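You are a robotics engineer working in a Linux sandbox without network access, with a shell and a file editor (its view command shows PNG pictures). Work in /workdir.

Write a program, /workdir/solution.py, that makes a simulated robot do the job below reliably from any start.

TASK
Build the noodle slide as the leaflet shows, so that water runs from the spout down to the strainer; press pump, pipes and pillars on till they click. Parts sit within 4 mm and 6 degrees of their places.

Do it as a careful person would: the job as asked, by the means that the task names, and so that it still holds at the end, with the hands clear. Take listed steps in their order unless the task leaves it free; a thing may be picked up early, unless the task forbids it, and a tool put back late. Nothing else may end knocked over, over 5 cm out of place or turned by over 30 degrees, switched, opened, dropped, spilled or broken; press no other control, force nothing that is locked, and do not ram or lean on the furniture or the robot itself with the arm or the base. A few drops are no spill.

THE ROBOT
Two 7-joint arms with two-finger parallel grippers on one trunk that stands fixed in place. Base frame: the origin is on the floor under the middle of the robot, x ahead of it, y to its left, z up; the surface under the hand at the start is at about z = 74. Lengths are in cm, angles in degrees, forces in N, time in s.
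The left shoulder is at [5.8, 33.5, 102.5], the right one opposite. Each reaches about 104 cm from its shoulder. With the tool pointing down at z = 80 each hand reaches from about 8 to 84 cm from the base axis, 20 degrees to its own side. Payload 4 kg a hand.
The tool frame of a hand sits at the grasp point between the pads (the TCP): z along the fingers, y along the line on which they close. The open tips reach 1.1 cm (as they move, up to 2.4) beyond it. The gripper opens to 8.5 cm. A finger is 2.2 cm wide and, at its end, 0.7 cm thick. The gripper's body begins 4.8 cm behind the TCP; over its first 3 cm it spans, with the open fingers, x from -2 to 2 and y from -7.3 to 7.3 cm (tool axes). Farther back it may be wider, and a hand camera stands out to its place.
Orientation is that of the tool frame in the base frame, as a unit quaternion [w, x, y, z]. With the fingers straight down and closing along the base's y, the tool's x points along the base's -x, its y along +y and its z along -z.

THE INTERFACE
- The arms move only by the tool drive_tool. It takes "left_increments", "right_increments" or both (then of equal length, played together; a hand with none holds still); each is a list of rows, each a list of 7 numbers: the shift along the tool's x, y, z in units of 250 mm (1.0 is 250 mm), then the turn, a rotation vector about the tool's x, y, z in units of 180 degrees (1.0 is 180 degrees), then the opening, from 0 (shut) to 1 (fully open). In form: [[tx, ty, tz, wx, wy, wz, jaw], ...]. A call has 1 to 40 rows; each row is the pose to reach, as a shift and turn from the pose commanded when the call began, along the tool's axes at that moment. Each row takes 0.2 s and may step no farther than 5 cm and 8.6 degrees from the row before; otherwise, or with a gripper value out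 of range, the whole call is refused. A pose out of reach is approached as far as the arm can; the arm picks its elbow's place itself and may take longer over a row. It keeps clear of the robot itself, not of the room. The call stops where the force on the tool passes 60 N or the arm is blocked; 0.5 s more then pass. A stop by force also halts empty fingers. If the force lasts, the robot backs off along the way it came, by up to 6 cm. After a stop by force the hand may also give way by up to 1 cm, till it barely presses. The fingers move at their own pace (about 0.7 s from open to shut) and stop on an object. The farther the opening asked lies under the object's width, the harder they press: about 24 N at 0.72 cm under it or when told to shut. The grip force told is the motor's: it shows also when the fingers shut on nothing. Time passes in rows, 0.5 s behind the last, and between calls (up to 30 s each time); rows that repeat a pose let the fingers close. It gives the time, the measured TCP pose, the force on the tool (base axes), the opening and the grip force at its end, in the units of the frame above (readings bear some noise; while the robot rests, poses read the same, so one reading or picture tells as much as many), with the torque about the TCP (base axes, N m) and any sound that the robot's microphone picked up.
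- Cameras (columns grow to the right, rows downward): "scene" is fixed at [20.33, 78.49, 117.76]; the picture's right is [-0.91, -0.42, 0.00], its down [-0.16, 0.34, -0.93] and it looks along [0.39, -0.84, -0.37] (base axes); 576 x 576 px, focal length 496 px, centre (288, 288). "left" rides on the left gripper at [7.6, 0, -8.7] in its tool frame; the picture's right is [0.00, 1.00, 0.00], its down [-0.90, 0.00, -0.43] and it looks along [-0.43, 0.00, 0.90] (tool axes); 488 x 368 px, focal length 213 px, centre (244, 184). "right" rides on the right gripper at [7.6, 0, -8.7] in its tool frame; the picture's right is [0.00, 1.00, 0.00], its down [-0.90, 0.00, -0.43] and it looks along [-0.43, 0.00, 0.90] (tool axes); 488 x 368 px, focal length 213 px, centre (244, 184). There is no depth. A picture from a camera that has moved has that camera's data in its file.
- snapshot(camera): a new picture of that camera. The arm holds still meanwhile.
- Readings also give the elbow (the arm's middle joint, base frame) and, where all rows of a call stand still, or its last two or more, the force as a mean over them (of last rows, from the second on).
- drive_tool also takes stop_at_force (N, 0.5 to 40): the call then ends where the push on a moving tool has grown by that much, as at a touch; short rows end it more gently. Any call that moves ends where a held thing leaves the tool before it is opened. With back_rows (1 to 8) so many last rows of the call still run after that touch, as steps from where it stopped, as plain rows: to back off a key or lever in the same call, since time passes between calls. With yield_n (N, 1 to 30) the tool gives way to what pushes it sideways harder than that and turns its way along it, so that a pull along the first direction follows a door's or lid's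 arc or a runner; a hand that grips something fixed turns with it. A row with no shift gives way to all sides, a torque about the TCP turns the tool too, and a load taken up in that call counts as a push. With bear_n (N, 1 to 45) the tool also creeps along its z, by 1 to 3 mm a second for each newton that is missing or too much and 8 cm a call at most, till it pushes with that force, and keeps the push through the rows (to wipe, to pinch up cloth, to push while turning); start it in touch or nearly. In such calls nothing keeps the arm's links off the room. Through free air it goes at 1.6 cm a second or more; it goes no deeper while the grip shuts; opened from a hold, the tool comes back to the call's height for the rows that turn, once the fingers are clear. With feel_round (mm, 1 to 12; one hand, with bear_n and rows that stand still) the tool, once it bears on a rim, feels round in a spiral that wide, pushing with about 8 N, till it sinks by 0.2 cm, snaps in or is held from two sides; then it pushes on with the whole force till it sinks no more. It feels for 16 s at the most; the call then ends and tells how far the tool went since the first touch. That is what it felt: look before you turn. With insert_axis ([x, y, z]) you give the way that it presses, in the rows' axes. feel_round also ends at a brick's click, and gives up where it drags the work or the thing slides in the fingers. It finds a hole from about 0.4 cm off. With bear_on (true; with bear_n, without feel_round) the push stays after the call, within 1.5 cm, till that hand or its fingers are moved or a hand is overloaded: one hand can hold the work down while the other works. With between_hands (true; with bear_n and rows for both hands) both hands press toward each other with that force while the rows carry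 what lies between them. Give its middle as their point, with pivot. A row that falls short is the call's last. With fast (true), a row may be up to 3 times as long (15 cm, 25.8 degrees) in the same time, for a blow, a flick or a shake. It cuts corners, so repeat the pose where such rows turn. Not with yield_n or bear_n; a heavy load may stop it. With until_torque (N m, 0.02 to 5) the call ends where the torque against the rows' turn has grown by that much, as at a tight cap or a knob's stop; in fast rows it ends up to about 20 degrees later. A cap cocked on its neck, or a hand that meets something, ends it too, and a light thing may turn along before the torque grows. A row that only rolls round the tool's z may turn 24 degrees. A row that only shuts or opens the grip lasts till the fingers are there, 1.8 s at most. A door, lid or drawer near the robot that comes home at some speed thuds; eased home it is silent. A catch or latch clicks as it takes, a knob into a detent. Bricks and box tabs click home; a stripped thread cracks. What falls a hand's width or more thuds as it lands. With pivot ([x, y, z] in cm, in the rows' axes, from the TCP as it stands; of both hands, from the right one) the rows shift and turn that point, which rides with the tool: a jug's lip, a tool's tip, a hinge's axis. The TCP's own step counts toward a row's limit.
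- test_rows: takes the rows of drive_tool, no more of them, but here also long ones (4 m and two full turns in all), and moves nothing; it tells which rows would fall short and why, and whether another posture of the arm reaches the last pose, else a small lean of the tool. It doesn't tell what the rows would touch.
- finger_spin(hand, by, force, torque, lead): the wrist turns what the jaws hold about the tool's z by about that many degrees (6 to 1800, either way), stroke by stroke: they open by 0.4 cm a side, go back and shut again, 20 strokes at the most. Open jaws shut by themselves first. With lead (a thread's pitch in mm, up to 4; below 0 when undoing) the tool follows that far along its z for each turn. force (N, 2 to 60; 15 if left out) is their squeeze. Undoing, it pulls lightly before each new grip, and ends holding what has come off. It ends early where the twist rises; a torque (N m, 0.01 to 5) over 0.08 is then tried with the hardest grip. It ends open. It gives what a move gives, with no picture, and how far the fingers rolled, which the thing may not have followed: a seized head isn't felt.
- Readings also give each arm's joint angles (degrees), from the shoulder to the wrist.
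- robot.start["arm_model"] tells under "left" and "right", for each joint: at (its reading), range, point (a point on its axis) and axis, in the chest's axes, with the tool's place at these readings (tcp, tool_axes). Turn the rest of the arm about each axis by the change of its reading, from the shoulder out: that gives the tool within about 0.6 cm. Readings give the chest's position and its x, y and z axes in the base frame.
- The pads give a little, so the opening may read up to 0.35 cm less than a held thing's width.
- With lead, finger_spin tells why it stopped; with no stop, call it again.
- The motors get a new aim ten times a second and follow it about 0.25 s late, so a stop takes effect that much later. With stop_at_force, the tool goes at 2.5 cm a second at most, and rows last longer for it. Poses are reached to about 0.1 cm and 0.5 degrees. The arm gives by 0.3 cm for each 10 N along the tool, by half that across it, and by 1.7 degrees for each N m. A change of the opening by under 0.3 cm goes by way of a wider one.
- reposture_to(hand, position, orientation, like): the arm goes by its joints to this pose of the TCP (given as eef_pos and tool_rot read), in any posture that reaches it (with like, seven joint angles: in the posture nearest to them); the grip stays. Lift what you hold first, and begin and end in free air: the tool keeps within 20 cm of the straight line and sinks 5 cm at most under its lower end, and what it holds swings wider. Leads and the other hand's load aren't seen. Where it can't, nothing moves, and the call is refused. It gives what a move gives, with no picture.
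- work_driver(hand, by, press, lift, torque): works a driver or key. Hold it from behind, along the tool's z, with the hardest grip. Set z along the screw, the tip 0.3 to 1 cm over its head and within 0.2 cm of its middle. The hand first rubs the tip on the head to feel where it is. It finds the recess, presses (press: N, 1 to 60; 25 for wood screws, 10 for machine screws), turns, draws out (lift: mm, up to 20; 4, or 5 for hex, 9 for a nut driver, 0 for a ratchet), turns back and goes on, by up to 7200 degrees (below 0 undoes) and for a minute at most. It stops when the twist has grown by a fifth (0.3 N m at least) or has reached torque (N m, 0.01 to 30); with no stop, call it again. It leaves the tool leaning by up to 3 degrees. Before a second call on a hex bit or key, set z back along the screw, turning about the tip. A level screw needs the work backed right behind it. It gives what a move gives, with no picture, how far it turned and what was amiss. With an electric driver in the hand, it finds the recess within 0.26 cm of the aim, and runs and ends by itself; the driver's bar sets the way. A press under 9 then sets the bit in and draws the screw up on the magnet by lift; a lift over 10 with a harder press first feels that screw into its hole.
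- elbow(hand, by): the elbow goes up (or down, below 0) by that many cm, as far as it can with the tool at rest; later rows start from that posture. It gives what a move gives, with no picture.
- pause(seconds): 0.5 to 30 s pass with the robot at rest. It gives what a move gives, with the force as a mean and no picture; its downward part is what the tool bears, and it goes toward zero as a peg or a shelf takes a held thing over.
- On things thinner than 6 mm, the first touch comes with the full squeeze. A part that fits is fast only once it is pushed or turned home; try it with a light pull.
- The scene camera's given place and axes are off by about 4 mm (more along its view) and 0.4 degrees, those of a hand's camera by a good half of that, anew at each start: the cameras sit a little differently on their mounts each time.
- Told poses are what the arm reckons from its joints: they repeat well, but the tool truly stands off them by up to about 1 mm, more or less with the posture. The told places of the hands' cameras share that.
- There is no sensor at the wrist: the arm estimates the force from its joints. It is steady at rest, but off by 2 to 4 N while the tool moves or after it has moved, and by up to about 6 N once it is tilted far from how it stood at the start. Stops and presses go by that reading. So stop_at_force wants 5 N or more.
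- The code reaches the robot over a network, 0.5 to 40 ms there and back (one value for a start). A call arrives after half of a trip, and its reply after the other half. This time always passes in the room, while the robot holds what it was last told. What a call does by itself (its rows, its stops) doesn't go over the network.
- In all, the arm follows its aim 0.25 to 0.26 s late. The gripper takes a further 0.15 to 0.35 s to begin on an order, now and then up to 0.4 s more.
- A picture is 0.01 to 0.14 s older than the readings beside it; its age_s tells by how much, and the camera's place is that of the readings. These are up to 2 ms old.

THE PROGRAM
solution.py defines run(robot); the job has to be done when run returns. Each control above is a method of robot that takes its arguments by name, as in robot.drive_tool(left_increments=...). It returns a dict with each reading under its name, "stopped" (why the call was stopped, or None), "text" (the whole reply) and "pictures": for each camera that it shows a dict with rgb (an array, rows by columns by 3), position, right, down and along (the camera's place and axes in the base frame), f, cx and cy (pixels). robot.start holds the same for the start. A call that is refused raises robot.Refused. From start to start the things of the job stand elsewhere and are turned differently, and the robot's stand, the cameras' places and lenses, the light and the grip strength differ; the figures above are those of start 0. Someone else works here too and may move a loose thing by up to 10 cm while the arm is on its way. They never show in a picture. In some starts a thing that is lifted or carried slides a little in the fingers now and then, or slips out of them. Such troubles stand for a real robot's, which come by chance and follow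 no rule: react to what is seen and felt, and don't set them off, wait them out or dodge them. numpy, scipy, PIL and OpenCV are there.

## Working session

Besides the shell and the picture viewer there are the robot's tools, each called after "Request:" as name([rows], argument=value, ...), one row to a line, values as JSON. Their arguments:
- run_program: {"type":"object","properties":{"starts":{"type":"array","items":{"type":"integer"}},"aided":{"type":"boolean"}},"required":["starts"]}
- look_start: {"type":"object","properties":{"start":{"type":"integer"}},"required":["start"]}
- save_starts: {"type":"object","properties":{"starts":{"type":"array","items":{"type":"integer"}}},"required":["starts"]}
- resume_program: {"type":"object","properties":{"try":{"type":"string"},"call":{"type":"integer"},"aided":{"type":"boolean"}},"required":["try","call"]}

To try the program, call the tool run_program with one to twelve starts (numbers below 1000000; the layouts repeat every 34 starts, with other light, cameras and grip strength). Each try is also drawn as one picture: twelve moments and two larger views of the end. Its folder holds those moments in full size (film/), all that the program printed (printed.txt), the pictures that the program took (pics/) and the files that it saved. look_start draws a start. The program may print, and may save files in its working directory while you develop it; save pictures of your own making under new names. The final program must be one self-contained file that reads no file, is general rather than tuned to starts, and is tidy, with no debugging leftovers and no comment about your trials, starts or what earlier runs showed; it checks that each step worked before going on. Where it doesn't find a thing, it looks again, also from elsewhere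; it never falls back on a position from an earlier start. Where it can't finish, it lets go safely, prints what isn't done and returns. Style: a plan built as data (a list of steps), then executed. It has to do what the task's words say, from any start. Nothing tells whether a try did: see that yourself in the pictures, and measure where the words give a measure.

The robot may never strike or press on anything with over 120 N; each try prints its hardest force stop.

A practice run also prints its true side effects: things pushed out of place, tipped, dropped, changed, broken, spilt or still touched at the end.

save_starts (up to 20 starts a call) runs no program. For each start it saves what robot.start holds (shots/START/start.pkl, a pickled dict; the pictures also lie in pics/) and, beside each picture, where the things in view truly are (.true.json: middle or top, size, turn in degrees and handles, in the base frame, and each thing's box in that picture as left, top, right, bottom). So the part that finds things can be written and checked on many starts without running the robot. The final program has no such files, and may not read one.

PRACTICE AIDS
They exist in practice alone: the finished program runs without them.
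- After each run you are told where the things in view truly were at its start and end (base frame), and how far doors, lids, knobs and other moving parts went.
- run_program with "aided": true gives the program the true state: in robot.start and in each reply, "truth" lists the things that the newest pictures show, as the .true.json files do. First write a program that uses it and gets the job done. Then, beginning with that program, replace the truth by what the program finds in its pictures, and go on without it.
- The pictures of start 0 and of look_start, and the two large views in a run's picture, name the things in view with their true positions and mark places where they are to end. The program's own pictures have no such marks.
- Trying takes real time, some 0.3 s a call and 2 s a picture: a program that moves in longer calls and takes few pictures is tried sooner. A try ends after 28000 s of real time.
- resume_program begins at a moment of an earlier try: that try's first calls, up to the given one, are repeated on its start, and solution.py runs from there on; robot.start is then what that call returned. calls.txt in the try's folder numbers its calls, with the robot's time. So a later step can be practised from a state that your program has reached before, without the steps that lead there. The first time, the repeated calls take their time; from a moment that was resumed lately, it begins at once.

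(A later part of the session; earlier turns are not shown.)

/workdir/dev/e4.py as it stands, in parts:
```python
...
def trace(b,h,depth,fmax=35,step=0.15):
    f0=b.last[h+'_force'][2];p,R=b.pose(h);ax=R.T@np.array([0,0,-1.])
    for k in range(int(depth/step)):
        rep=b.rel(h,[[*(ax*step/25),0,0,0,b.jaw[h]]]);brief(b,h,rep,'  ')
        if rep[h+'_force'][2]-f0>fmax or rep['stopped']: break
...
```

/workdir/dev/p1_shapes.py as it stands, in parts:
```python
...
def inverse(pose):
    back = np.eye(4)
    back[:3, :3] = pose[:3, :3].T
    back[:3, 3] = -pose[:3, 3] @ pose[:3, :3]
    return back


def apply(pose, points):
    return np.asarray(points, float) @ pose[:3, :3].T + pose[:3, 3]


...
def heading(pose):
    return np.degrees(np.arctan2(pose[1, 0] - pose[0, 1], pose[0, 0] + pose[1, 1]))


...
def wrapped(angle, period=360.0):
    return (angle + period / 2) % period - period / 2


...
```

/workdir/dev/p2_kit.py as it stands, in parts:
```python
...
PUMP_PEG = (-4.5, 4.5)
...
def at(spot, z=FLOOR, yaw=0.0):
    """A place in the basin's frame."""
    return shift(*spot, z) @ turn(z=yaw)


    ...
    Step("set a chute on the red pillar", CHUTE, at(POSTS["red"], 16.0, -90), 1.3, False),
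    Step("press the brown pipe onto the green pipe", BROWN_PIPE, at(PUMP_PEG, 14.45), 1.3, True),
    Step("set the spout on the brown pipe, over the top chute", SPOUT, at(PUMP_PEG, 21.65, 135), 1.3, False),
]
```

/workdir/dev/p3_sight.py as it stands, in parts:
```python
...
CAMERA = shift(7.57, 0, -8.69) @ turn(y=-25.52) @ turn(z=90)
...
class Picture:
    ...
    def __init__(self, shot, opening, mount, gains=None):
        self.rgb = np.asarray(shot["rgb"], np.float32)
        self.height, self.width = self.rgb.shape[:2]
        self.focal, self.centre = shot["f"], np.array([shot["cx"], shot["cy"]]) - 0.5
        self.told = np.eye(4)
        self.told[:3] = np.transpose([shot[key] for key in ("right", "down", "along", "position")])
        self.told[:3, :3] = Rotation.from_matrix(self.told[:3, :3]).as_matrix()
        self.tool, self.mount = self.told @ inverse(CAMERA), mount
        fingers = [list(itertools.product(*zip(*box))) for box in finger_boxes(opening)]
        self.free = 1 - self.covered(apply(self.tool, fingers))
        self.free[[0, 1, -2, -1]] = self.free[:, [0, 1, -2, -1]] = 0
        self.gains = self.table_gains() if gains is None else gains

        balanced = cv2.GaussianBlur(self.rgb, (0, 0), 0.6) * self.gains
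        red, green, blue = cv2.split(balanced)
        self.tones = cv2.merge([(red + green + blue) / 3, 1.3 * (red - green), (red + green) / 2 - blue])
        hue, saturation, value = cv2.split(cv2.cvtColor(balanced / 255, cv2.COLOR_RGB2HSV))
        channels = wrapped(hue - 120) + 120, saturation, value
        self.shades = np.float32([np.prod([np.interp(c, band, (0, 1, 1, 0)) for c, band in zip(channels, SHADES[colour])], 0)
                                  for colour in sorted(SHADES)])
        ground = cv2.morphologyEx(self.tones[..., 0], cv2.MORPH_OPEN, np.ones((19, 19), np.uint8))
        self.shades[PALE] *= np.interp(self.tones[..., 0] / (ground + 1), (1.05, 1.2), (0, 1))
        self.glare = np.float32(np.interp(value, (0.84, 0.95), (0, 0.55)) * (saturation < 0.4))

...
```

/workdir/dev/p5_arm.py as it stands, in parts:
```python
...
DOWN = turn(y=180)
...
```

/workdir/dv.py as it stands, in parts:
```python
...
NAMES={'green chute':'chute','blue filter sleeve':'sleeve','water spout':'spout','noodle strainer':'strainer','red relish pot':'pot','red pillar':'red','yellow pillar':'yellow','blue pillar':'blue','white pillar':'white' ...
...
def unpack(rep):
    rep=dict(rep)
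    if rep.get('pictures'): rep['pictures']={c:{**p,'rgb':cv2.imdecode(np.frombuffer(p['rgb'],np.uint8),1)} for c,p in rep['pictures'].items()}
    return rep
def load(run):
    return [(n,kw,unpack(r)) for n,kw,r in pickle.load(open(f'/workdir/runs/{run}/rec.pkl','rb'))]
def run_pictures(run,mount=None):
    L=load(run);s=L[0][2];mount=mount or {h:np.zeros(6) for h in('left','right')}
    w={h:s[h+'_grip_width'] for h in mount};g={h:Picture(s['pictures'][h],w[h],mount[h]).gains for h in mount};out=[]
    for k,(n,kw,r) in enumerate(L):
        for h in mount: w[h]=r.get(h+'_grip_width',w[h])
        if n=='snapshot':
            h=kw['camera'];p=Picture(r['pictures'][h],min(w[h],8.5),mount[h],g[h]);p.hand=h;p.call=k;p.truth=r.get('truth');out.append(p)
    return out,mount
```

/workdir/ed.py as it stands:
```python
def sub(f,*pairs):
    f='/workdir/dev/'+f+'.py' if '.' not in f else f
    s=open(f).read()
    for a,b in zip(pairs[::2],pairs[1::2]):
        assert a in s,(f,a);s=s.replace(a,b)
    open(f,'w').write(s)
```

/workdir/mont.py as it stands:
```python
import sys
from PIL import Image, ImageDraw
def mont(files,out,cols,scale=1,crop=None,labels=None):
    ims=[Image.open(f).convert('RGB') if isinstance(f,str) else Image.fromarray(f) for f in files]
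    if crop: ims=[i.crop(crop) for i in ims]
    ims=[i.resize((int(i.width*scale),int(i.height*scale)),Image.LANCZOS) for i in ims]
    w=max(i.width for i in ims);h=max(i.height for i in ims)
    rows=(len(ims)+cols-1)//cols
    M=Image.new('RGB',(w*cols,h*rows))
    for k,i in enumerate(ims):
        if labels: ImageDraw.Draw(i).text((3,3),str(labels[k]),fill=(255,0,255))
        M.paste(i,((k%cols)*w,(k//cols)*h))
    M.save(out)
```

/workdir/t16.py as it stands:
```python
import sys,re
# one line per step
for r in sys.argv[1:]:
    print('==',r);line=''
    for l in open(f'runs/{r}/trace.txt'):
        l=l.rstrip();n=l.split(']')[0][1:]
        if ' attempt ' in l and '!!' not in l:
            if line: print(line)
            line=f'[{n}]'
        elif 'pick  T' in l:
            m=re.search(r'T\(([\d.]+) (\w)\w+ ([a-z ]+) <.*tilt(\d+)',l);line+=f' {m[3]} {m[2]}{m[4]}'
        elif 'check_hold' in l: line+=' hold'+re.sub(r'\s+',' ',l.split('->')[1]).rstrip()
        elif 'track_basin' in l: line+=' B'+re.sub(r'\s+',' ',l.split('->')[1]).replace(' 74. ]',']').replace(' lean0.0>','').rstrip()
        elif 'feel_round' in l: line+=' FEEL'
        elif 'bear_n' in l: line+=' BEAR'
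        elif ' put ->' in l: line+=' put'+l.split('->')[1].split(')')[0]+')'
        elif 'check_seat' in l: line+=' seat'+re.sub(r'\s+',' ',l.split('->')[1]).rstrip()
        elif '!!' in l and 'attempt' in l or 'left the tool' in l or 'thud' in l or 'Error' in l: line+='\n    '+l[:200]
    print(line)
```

```bash
cd /workdir; python t16.py 013_start{4,5,6,7,8,10} | grep -E '==|FEEL|BEAR|!!|thud|left the' | cut -c1-220; grep -A6 -B5 'pick the fingers missed' runs/013_start{4,5}/trace.txt | cut -c1-260 | cut -d/ -f3-
```

```text
== 013_start4
[62] blue sleeve r0 hold ([-0.22 0.01 -0.06 -0.01 -0.09 0.01] 0.28) B 0.65 <[61.51 -2.96] yaw-0.1 FEEL put (-0.30 ) seat ([ 0.04 -0.02 0.03 -0.36 -0.98 -0.77] 0.24)
    [125]    !! attempt the fingers missed the strainer
[146] strainer r24 hold ([-0.01 0.01 0.02 -0.01 -0.16 0.02] 0.44) B 0.46 <[61.5 -3.01] yaw-0.2 FEEL put (-0.01 ) seat ([-0.27 -0.16 -0.08 0.04 0.1 0.11] 0.19)
[165] green pipe r0 hold ([-0.07 0. -0. 0.03 -0.64 -0.01] 0.57) B 0.59 <[61.4 -3.21] yaw0.4 FEEL put (0.08 snap) seat ([-0.07 -0.02 0.24 -0.59 0.9 0.04] 0.42)
[312] chute l12 hold ([-0.01 0.03 -0.06 0.02 0.48 -0.39] 0.47) B 0.42 <[61.27 -3.25] yaw0.5 FEEL put (0.04 ) seat ([ 0.18 0.06 0.25 0.19 -1.05 -0.19] 0.43)
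== 013_start5
    [107]    !! attempt the fingers missed the red pot
[253] chute r0 hold ([-0.02 0.01 -0.07 0.01 0.11 0.06] 0.43) B 0.46 <[56.63 -2.96] yaw-0.0 FEEL put (0.17 ) seat ([ 0.03 0.23 0.31 -1.43 1.4 0.15] 0.32)
[310] chute l0 hold ([-0.02 0.04 -0.07 0. 0.53 -0.16] 0.49) B 0.37 <[56.44 -3.27] yaw0.2 FEEL put (0.03 ) seat ([ 0.04 -0.05 0.21 0.26 -1.25 -0.23] 0.43)
== 013_start6
[227] chute r0 hold ([-0.02 0.01 -0.06 -0.01 0.35 0.04] 0.46) B 0.50 <[51.38 -7.93] yaw-0.1 FEEL put (0.16 ) seat ([-0.05 0.04 0.27 -0.11 1.13 -0.27] 0.42)
== 013_start7
[282] chute l0 hold ([-0.02 0. -0.04 0. 0.38 -0.06] 0.48) B 0.34 <[61.47 -7.96] yaw0.2 FEEL put (-0.05 ) seat ([ 0.09 -0.07 -0.2 -0.06 -0.28 -0.18] 0.06)
[300] brown pipe r0 hold ([ 0.01 0.01 0.01 0.03 -0.68 -0.01] 0.48) B 0.35 <[61.05 -8.2] yaw0.2 FEEL put (-0.00 snap) seat ([-0.22 -0.07 0.06 -0.04 0.23 -0.13] 0.26)
== 013_start8
[263] chute l6 hold ([ 0.01 0.03 -0.06 0.01 0.58 -0.04] 0.53) B 0.42 <[56.54 -8.08] yaw0.0 FEEL put (-0.00 ) seat ([ 0.02 -0.01 0.26 0.19 -1.69 -0.21] 0.43)
[283] chute l0 hold ([-0.03 0.01 -0.05 0. 0.69 -0.04] 0.48) B 0.29 <[56.47 -8.11] yaw0.0 FEEL put (0.01 ) seat ([-0.01 0. 0.22 0.54 -1.55 -0.52] 0.43)
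== 013_start10
[227] chute l6 hold ([-0. -0.08 0.03 0.04 0.63 0.64] 0.24) B 0.42 <[51.69 -2.95] yaw-0.1 FEEL put (-0.09 ) seat ([0.08 0.03 0.18 0.37 0.36 0.72] 0.39)
[265] chute l0 hold ([ 0.02 -0.01 -0.04 0.01 -0.19 0.04] 0.48) B 0.45 <[51.63 -3.03] yaw-0.1 FEEL put (-0.00 ) seat ([-0.06 0.03 0.14 -0.03 -0.95 0.12] 0.47)
trace.txt-[117]     check_seat -> ([ 0.05  0.05  0.15 -0.03 -0.33  0.07] 0.42)  
trace.txt-[117] attempt  set the strainer into the large ring
trace.txt-[117] pick  T(4.5 right strainer <[ 50.79 -25.07  74.  ] yaw-0.5 lean0.0> tilt6 195 135)
trace.txt-[121]     relocate ->  strainer<[ 50.92 -25.2   74.  ] yaw1.4 lean0.0> 
trace.txt-[123]       {'stop_at_force': 9.0} -> [50.9, -25.13, 78.16] F[-0.4, -1.6, 1.4] w8.51  
trace.txt:[125]    !! pick the fingers missed the strainer
trace.txt-[125]    !! attempt the fingers missed the strainer
trace.txt-[125] recover 
trace.txt-[146]     find_parts ->  chute:[81.6 20.9] chute:[58.5 25.6] chute:[51.7 22.8] chute:[65.9 28.1] red pillar:[ 65.5 -30.9] yellow pillar:[ 66.8 -24.2] blue pillar:[ 67.5 -47.6] brown pipe:[ 63.6 -39.4] green pipe:[ 68.9 -39.7] spout:[4
trace.txt-[146] attempt  set the strainer into the large ring
trace.txt-[146] pick  T(4.7 right strainer <[ 58.39 -28.82  74.  ] yaw-3.2 lean0.0> tilt24 315 135)
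trace.txt-[149]     relocate ->  strainer<[ 58.3  -28.73  74.  ] yaw-3.0 lean0.0> 
--
trace.txt-[99]     check_seat -> ([-0.07 -0.09  0.07 -2.17  0.7   0.23] 0.37)  
trace.txt-[99] attempt  set a red pot into the far ring
trace.txt-[99] pick  T(0.3 right red pot <[ 70.85 -43.27  74.  ] yaw-19.7 lean0.0> tilt0 180 210)
trace.txt-[103]     relocate ->  red pot<[ 70.77 -43.7   74.  ] yaw-19.4 lean0.0> 
trace.txt-[105]       {'stop_at_force': 9.0} -> [70.72, -43.68, 77.49] F[0.2, -0.2, 0.9] w6.47  
trace.txt:[107]    !! pick the fingers missed the red pot
trace.txt-[107]    !! attempt the fingers missed the red pot
trace.txt-[107] recover 
trace.txt-[128]     find_parts ->  chute:[73.6 33.1] chute:[36.3 18.5] chute:[50.4 27.2] chute:[60.8 24.7] red pot:[ 71.2 -52.8] red pillar:[75.1 -3.3] yellow pillar:[ 66.  -22.6] blue pillar:[ 50.8 -37. ] brown pipe:[ 68.9 -35.2] green pipe:[ 
trace.txt-[128] attempt  set a red pot into the far ring
trace.txt-[128] pick  T(0.3 right red pot <[ 71.2  -52.79  74.  ] yaw-9.0 lean0.0> tilt0 180 210)
trace.txt-[131]     relocate ->  red pot<[ 71.2  -52.64  74.  ] yaw-15.3 lean0.0> 
```

```bash
cd /workdir && python - <<'EOF'
from ed import *
sub('p2_kit','at(PUMP_PEG, 14.45)','at(PUMP_PEG, 14.4)','at(PUMP_PEG, 21.65, 135)','at(PUMP_PEG, 21.6, 135)')
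sub('dv.py','''def run_pictures(run,mount=None):
    L=load(run);''','''def run_mount(run):
    import re,os
    f=f'/workdir/runs/{run}/trace.txt'
    if not os.path.exists(f): return None
    l=[l for l in open(f) if 'calibrate' in l][-1];a=re.findall(r'\\[([^\\]]*)\\]',l)[-2:]
    return {h:np.array(v.split(),float) for h,v in zip(('left','right'),a)}
def run_pictures(run,mount=None):
    mount=mount or run_mount(run)
    L=load(run);''','p.hand=h;','p.hand=h;p.w=w[h];')
EOF
cat > t17.py <<'EOF'
from dv import *
def tools(run):
    for k,(n,kw,r) in enumerate(pickle.load(open(f'runs/{run}/rec.pkl','rb'))):
        if n=='snapshot':
            s=r['pictures'][kw['camera']];T=np.eye(4);T[:3]=np.transpose([s[key] for key in ("right","down","along","position")]);yield k,T@inverse(CAMERA),r.get('truth') or []
for run in sys.argv[1:]:
    tr=open(f'runs/{run}/trace.txt').read().split('\n');by={k:(T,t) for k,T,t in tools(run)};out=[]
    for l in tr:
        if 'pick  T' in l: kind=[k for k,v in KIND.items() if ' '+v.name+' <' in l][0]
        if ' pick -> ' in l or 'check_hold' in l:
            k=int(l[1:l.index(']')]);k=max(c for c in by if c<=k);T,t=by[k]
            t=[x for x in t if NAMES.get(x['name'])==kind]
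            if not t: continue
            t=min(t,key=lambda x:np.linalg.norm(x['centre']-T[:3,3]));c=apply(inverse(T),t['centre'])
            if ' pick -> ' in l: c0,y0=c,t['yaw']-heading(T@DOWN)
            elif np.abs(c-c0).max()>.17 or t['tilt']>1: out.append(f"[{k}] {kind} d{(c-c0).round(2)} tilt{t['tilt']} dyaw{wrapped(t['yaw']-heading(T@DOWN)-y0):.0f}")
    print(run,*out,sep='\n   ')
EOF
python t17.py 011_start0 012_start{1,2} 013_start{4,5,6,7,8,10}
```

```text
011_start0
   [130] strainer d[-0.22 -0.01  0.03] tilt0 dyaw-0
   [306] chute d[-0.2   0.14  0.03] tilt0 dyaw-0
   [327] chute d[-0.08  0.18 -0.05] tilt1 dyaw0
012_start1
012_start2
   [169] white d[-0.22 -0.01 -0.04] tilt0 dyaw-0
013_start4
   [75] sleeve d[ 0.03  0.03 -0.4 ] tilt0 dyaw0
   [215] blue d[-0.01  0.08  0.27] tilt0 dyaw-1
013_start5
   [194] white d[-0.11 -0.09  0.29] tilt0 dyaw0
   [266] chute d[-0.18 -0.02  0.07] tilt0 dyaw0
013_start6
013_start7
013_start8
   [277] chute d[-0.06  0.04 -0.07] tilt5 dyaw-1
013_start10
```

```bash
cd /workdir && cat > t18.py <<'EOF'
from dv import *
# t18.py run:call,call ... -> montage of program pictures
ims=[];lab=[]
for a in sys.argv[1:]:
    run,cs=a.split(':');L=pickle.load(open(f'runs/{run}/rec.pkl','rb'))
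    for c in map(int,cs.split(',')):
        while L[c][0]!='snapshot': c-=1
        ims.append(unpack(L[c][2])['pictures'][L[c][1]['camera']]['rgb']);lab.append(f'{run} {c}')
mont(ims,'v/a.png',min(3,len(ims)),1.0,labels=lab)
EOF
grep -n 'check_hold\|check_seat' runs/013_start7/trace.txt | sed -n '27,28p'; python t18.py 013_start4:72,76 013_start10:236,240 013_start7:294,300
```

```text
139:[294]     check_hold -> ([-0.02  0.   -0.04  0.    0.38 -0.06] 0.48)  
144:[300]     check_seat -> ([ 0.09 -0.07 -0.2  -0.06 -0.28 -0.18] 0.06)  
```

View /workdir/v/a.png

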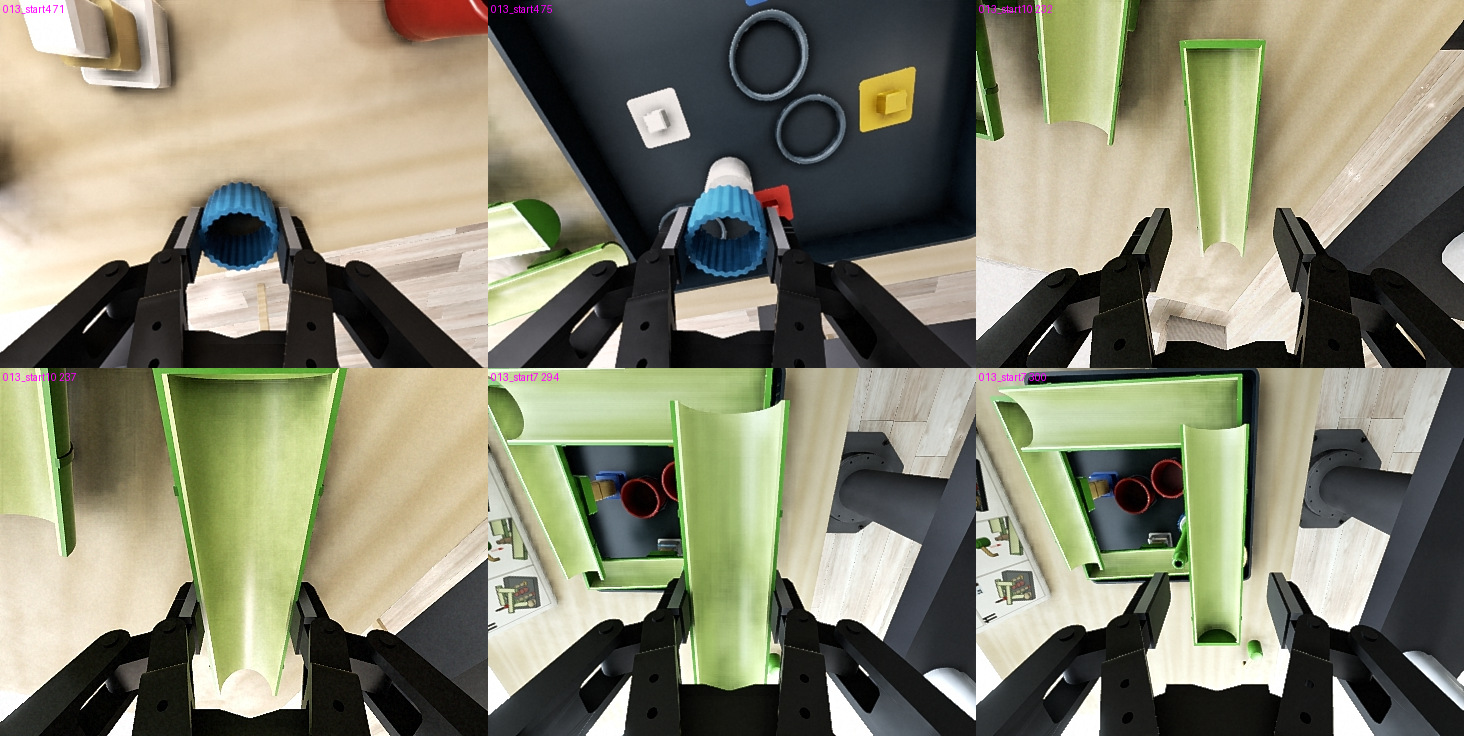

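```bash
cd /workdir && python t16.py 013_start4 013_start5 | grep -E '==|pillar|sleeve' | cut -c1-170; python t16.py 013_start10 | sed -n 12p; sed -n '/^\[24[01]\]/,/^\[246\]/p' runs/013_start10/trace.txt | cut -c1-200; sed -n '/^\[294\]/,/^\[300\]/p' runs/013_start7/trace.txt | cut -c1-200
python - <<'EOF'
from dv import *
L=load('013_start7')
for k in (296,297): print(L[k][1].get('feel_round'),L[k][2]['text'][:900])
EOF
```

```text
== 013_start4
[62] blue sleeve r0 hold ([-0.22 0.01 -0.06 -0.01 -0.09 0.01] 0.28) B 0.65 <[61.51 -2.96] yaw-0.1 FEEL put (-0.30 ) seat ([ 0.04 -0.02 0.03 -0.36 -0.98 -0.77] 0.24)
[184] white pillar r0 hold ([-0.02 -0. -0. -0.04 -0.32 -0.08] 0.43) B 0.60 <[61.37 -3.24] yaw0.5 put (0.07 snap) seat ([ 0.09 0.07 0.16 0.86 -0.25 0.59] 0.30)
[202] blue pillar r0 hold ([ 0.02 -0.01 0. -0.09 0.6 -0.01] 0.35) B 0.48 <[61.36 -3.23] yaw0.6 put (0.30 snap) seat ([ 0.06 -0.01 0.18 -0.24 0.25 0.03] 0.34)
[220] yellow pillar r0 hold ([-0.01 -0. 0.01 -0.02 -0.19 0.1 ] 0.51) B 0.51 <[61.35 -3.23] yaw0.5 put (0.05 snap) seat ([ 0.02 -0.05 0.23 -0.37 0.35 0.19] 0.38)
[238] red pillar r0 hold ([-0.01 -0.04 0.01 -0.11 -0.22 -0.08] 0.54) B 0.52 <[61.29 -3.19] yaw0.5 put (0.06 snap) seat ([ 0.07 0. -0.02 0.09 -0.09 0.18] 0.42)
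== 013_start5
[63] blue sleeve r0 hold ([-0.09 -0. 0.02 0. 0.37 -0.05] 0.48) B 0.64 <[56.62 -3.01] yaw0.0 put (0.03 ) seat ([ 0.1 -0.03 0.07 0.07 -0.45 0.28] 0.24)
[181] white pillar r0 hold ([ 0.04 -0. 0.01 0.03 0.43 -0.03] 0.30) B 0.59 <[56.67 -3.05] yaw-0.0 put (0.30 snap) seat ([0.09 0.08 0.19 0.54 0.25 0.07] 0.23)
[199] blue pillar r18 hold ([-0.02 -0. 0. -0. -0.21 0.05] 0.39) B 0.56 <[56.61 -3.05] yaw0.0 put (0.03 snap) seat ([ 0.07 -0.17 0.12 -1.65 -0.48 0.12] 0.13)
[217] yellow pillar r0 hold ([ 0.06 0. 0.06 0.01 -1.19 0.01] 0.57) B 0.47 <[56.6 -3.01] yaw-0.1 put (0.11 snap) seat ([ 0.16 0.13 0.27 0.72 0.27 -0.83] 0.38)
[235] red pillar r12 hold ([-0.01 -0.01 0.01 -0.16 -0.15 -0.19] 0.61) B 0.44 <[56.57 -2.98] yaw-0.1 put (0.05 snap) seat ([ 0.07 0.02 -0.06 0.21 -0.09 -0.39] 0.34)
[227] chute l6 hold ([-0. -0.08 0.03 0.04 0.63 0.64] 0.24) B 0.42 <[51.69 -2.95] yaw-0.1 FEEL put (-0.09 ) seat ([0.08 0.03 0.18 0.37 0.36 0.72] 0.39)
[241]     check_hold -> ([-0.   -0.08  0.03  0.04  0.63  0.64] 0.24)  
[241]     track_basin -> 0.42 <[51.69 -2.95 74.  ] yaw-0.1 lean0.0> 
[243]       {'stop_at_force': 8.0} -> [53.39, 5.54, 83.19] F[0.1, 1.2, 0.4] w4.4 stopped in row 5 (left hand): the force on the tool changed by as much 
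[244]       {'bear_n': 8.0, 'feel_round': 5} -> [52.91, 5.41, 81.79] F[0.5, -0.6, 1.3] w4.4 stopped in row 3 (left hand): it sank and bears again, or is held from 
[244]     put -> (-0.09 )  12s
[247]     check_seat -> ([0.08 0.03 0.18 0.37 0.36 0.72] 0.39)  
[247] attempt  set a chute on the blue pillar
[247] pick  T(0.9 left chute <[71.94 34.18 74.  ] yaw-31.5 lean0.0> tilt0 0 0)
[251]     relocate ->  chute<[72.14 34.15 74.  ] yaw-30.6 lean0.0> 
[253]       {'stop_at_force': 9.0} -> [72.2, 34.13, 77.74] F[0.4, -1.0, 1.6] w5.96  
[256]     pick ->  w4.4 hold <[-0.07  0.06 -0.15] yaw0.1 lean0.6> 8s
[260]     check_hold -> ([-0.01 -0.02 -0.07 -0.    0.18  0.01] 0.49)  
[260]     track_basin -> 0.50 <[51.36 -2.88 74.  ] yaw-0.1 lean0.0> 
[262]       {'stop_at_force': 8.0} -> [59.97, -4.48, 85.77] F[0.4, -0.3, 1.6] w4.4 stopped in row 10 (left hand): the force on the tool changed by as muc 
[262]     put -> (-0.00 )  7s
[265]     check_seat -> ([ 0.01  0.04  0.15  0.04 -0.98 -0.18] 0.49)  
[265] attempt  set a chute on the yellow pillar
[265] pick  T(1.2 left chute <[49.7  26.06 74.  ] yaw89.6 lean0.0> tilt0 0 0)
[269]     relocate ->  chute<[49.68 26.13 74.  ] yaw89.7 lean0.0> 
[271]       {'stop_at_force': 9.0} -> [49.64, 26.17, 77.7] F[1.2, 0.7, 1.0] w5.96  
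[274]     pick ->  w4.4 hold <[ 0.09  0.12 -0.09] yaw-0.0 lean0.3> 5s
[278]     check_hold -> ([ 0.02 -0.01 -0.04  0.01 -0.19  0.04] 0.48)  
[278]     track_basin -> 0.45 <[51.63 -3.03 74.  ] yaw-0.1 lean0.0> 
[280]       {'stop_at_force': 8.0} -> [49.89, -11.64, 90.89] F[0.7, 1.1, 1.1] w4.4 stopped in row 6 (left hand): the force on the tool changed by as much 
[281]       {'bear_n': 8.0, 'feel_round': 5} -> [49.83, -11.63, 89.75] F[-0.3, 0.8, 1.8] w4.4 stopped in row 3 (left hand): it sank and bears again, or is held from 
[281]     put -> (-0.00 )  9s
[284]     check_seat -> ([-0.06  0.03  0.14 -0.03 -0.95  0.12] 0.47)  
[284] attempt  set a chute on the red pillar
[284] pick  T(0.3 left chute <[57.23 28.15 74.  ] yaw-84.7 lean0.0> tilt0 0 0)
[287]     relocate ->  chute<[57.33 27.91 74.  ] yaw-84.3 lean0.0> 
[289]       {'stop_at_force': 9.0} -> [57.4, 27.95, 77.65] F[0.7, 0.3, 1.2] w5.96  
[292]     pick ->  w4.4 hold <[-0.01  0.09 -0.1 ] yaw0.1 lean0.3> 5s
[296]     check_hold -> ([ 0.   -0.01 -0.03  0.01  0.03  0.01] 0.48)  
[296]     track_basin -> 0.34 <[51.51 -3.25 74.  ] yaw-0.1 lean0.0> 
[298]       {'stop_at_force': 8.0} -> [42.93, -1.65, 93.74] F[-0.8, -0.2, 1.0] w4.4 stopped in row 11 (left hand): the force on the tool changed by as muc 
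[298]     put -> (-0.02 )  7s
[301]     check_seat -> ([ 0.03  0.04  0.12  0.01 -1.14 -0.06] 0.45)  
[301] attempt  press the brown pipe onto the green pipe
[301] pick  T(3.2 right brown pipe <[ 75.93 -39.01  74.  ] yaw5.7 lean0.0> tilt0 165 180)
[305]     relocate ->  brown pipe<[ 75.99 -39.02  74.  ] yaw6.5 lean0.0> 
[307]       {'stop_at_force': 9.0} -> [75.94, -39.04, 79.25] F[-0.5, 0.1, 0.1] w3.28  
[310]     pick ->  w1.8 hold <[ 0.02 -0.03  0.09] yaw-0.0 lean0.5> 7s
[314]     check_hold -> ([-0.04  0.01  0.01 -0.07 -0.72  0.  ] 0.43)  
[314]     track_basin -> 0.47 <[51.56 -3.04 74.  ] yaw-0.2 lean0.0> 
[316]       {'stop_at_force': 8.0} -> [47.0, 1.51, 93.6] F[-2.7, 0.5, -0.6] w1.8 stopped in row 11 (right hand): the force on the tool changed by as mu snap
[316]     put -> (0.03 snap)  8s
[319]     check_seat -> ([-0.03  0.   -0.02 -0.26  0.28 -0.16] 0.37)  
[319] attempt  set the spout on the brown pipe, over the top chute
[319] pick  T(0.5 right spout <[33.09  0.03 74.  ] yaw155.6 lean0.0> tilt0 0 0)
[323]     relocate ->  spout<[33.1   0.09 74.  ] yaw156.3 lean0.0> 
[325]       {'stop_at_force': 9.0} -> [33.13, 0.13, 76.87] F[-3.0, 0.6, 0.8] w4.72  
[328]     pick ->  w3.2 hold <[ 0.14 -0.    0.04] yaw0.4 lean0.5> 7s
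[332]     check_hold -> ([ 0.03 -0.   -0.01  0.03 -0.02 -0.02] 0.41)  
[332]     track_basin -> 0.41 <[51.52 -2.98 74.  ] yaw-0.1 lean0.0> 
[334]       {'stop_at_force': 8.0} -> [47.08, 1.44, 98.57] F[-2.4, 2.3, 0.7] w3.2 stopped in row 11 (right hand): the force on the tool changed by as mu 
[334]     put -> (0.07 )  8s
[337]     check_seat -> ([ 0.03 -0.01  0.03  0.11  0.16  1.57] 0.40)  
[294]     check_hold -> ([-0.02  0.   -0.04  0.    0.38 -0.06] 0.48)  
[294]     track_basin -> 0.34 <[61.47 -7.96 74.  ] yaw0.2 lean0.0> 
[296]       {'stop_at_force': 8.0} -> [53.05, -6.43, 94.86] F[0.7, 1.1, 1.5] w4.42 stopped in row 7 (left hand): the force on the tool changed by as much 
[297]       {'bear_n': 8.0, 'feel_round': 5} -> [52.17, -6.94, 93.73] F[1.3, -0.3, 6.5] w4.42  
[297]     put -> (-0.05 )  28s
[300]     check_seat -> ([ 0.09 -0.07 -0.2  -0.06 -0.28 -0.18] 0.06)  
None t: 436.1
left_eef_pos: [53.05, -6.43, 94.86]
left_tool_rot: [-0.001, -0.706, 0.708, 0.003]
left_force: [0.7, 1.1, 1.5]
left_wrist_torque: [-0.12, 0.21, 0.03]
left_grip_width: 4.42
left_grip_force: 23.8
left_joint angles: [44.9, 46.7, 12.3, 53.9, -9.1, 80.5, 55.4]
left_elbow: [28.1, 11.71, 131.31]
right_eef_pos: [36.04, -51.9, 108.13]
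right_tool_rot: [0.003, 0.976, -0.216, -0.001]
right_force: [-1.9, -1.0, 1.7]
right_wrist_torque: [0.0, -0.3, 0.19]
right_grip_width: 5.95
right_grip_force: 0.2
right_joint angles: [10.8, 7.0, 49.3, 94.7, -5.0, 80.7, 14.1]
right_elbow: [11.7, -32.69, 144.21]
left joints allow a turn about the tool's z of: [140.0, -250.0]
chest position: [-0.01, 0.01, 102.48]
chest axes: [[1.0, 0.0, 0.0], [0.0, 1.0, 0.0], [0.0, 0.0, 1.0]]
stopped in row 7 (left hand): the force on the tool changed by as much as was asked; the commanded pose now lies on the row's line, as far 
5 t: 453.6
left_eef_pos: [52.17, -6.94, 93.73]
left_tool_rot: [0.0, -0.705, 0.709, -0.003]
left_force: [1.3, -0.3, 6.5]
left_mean force: [0.42, 0.45, 7.47]
left_wrist_torque: [0.0, -0.03, -0.07]
left_grip_width: 4.42
left_grip_force: 23.8
left_joint angles: [45.3, 46.0, 10.5, 57.2, -7.8, 77.1, 54.1]
left_elbow: [27.81, 11.81, 131.61]
right_eef_pos: [36.04, -51.89, 108.13]
right_tool_rot: [0.003, 0.976, -0.216, -0.001]
right_force: [-1.4, -1.0, 1.8]
right_mean force: [-1.94, -1.03, 1.99]
right_wrist_torque: [0.1, -0.12, 0.19]
right_grip_width: 5.95
right_grip_force: 0.0
right_joint angles: [10.8, 7.0, 49.2, 94.7, -5.0, 80.7, 14.1]
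right_elbow: [11.7, -32.69, 144.21]
left joints allow a turn about the tool's z of: [140.0, -250.0]
the left tool went since the first touch: [-0.84, -0.52, -0.07]
chest position: [-0.01, 0.01, 102.48]
chest axes: [[1.0, 0.0, 0.0], [0.0, 1.0, 0.0], [0.0, 0.0, 1.0]
```

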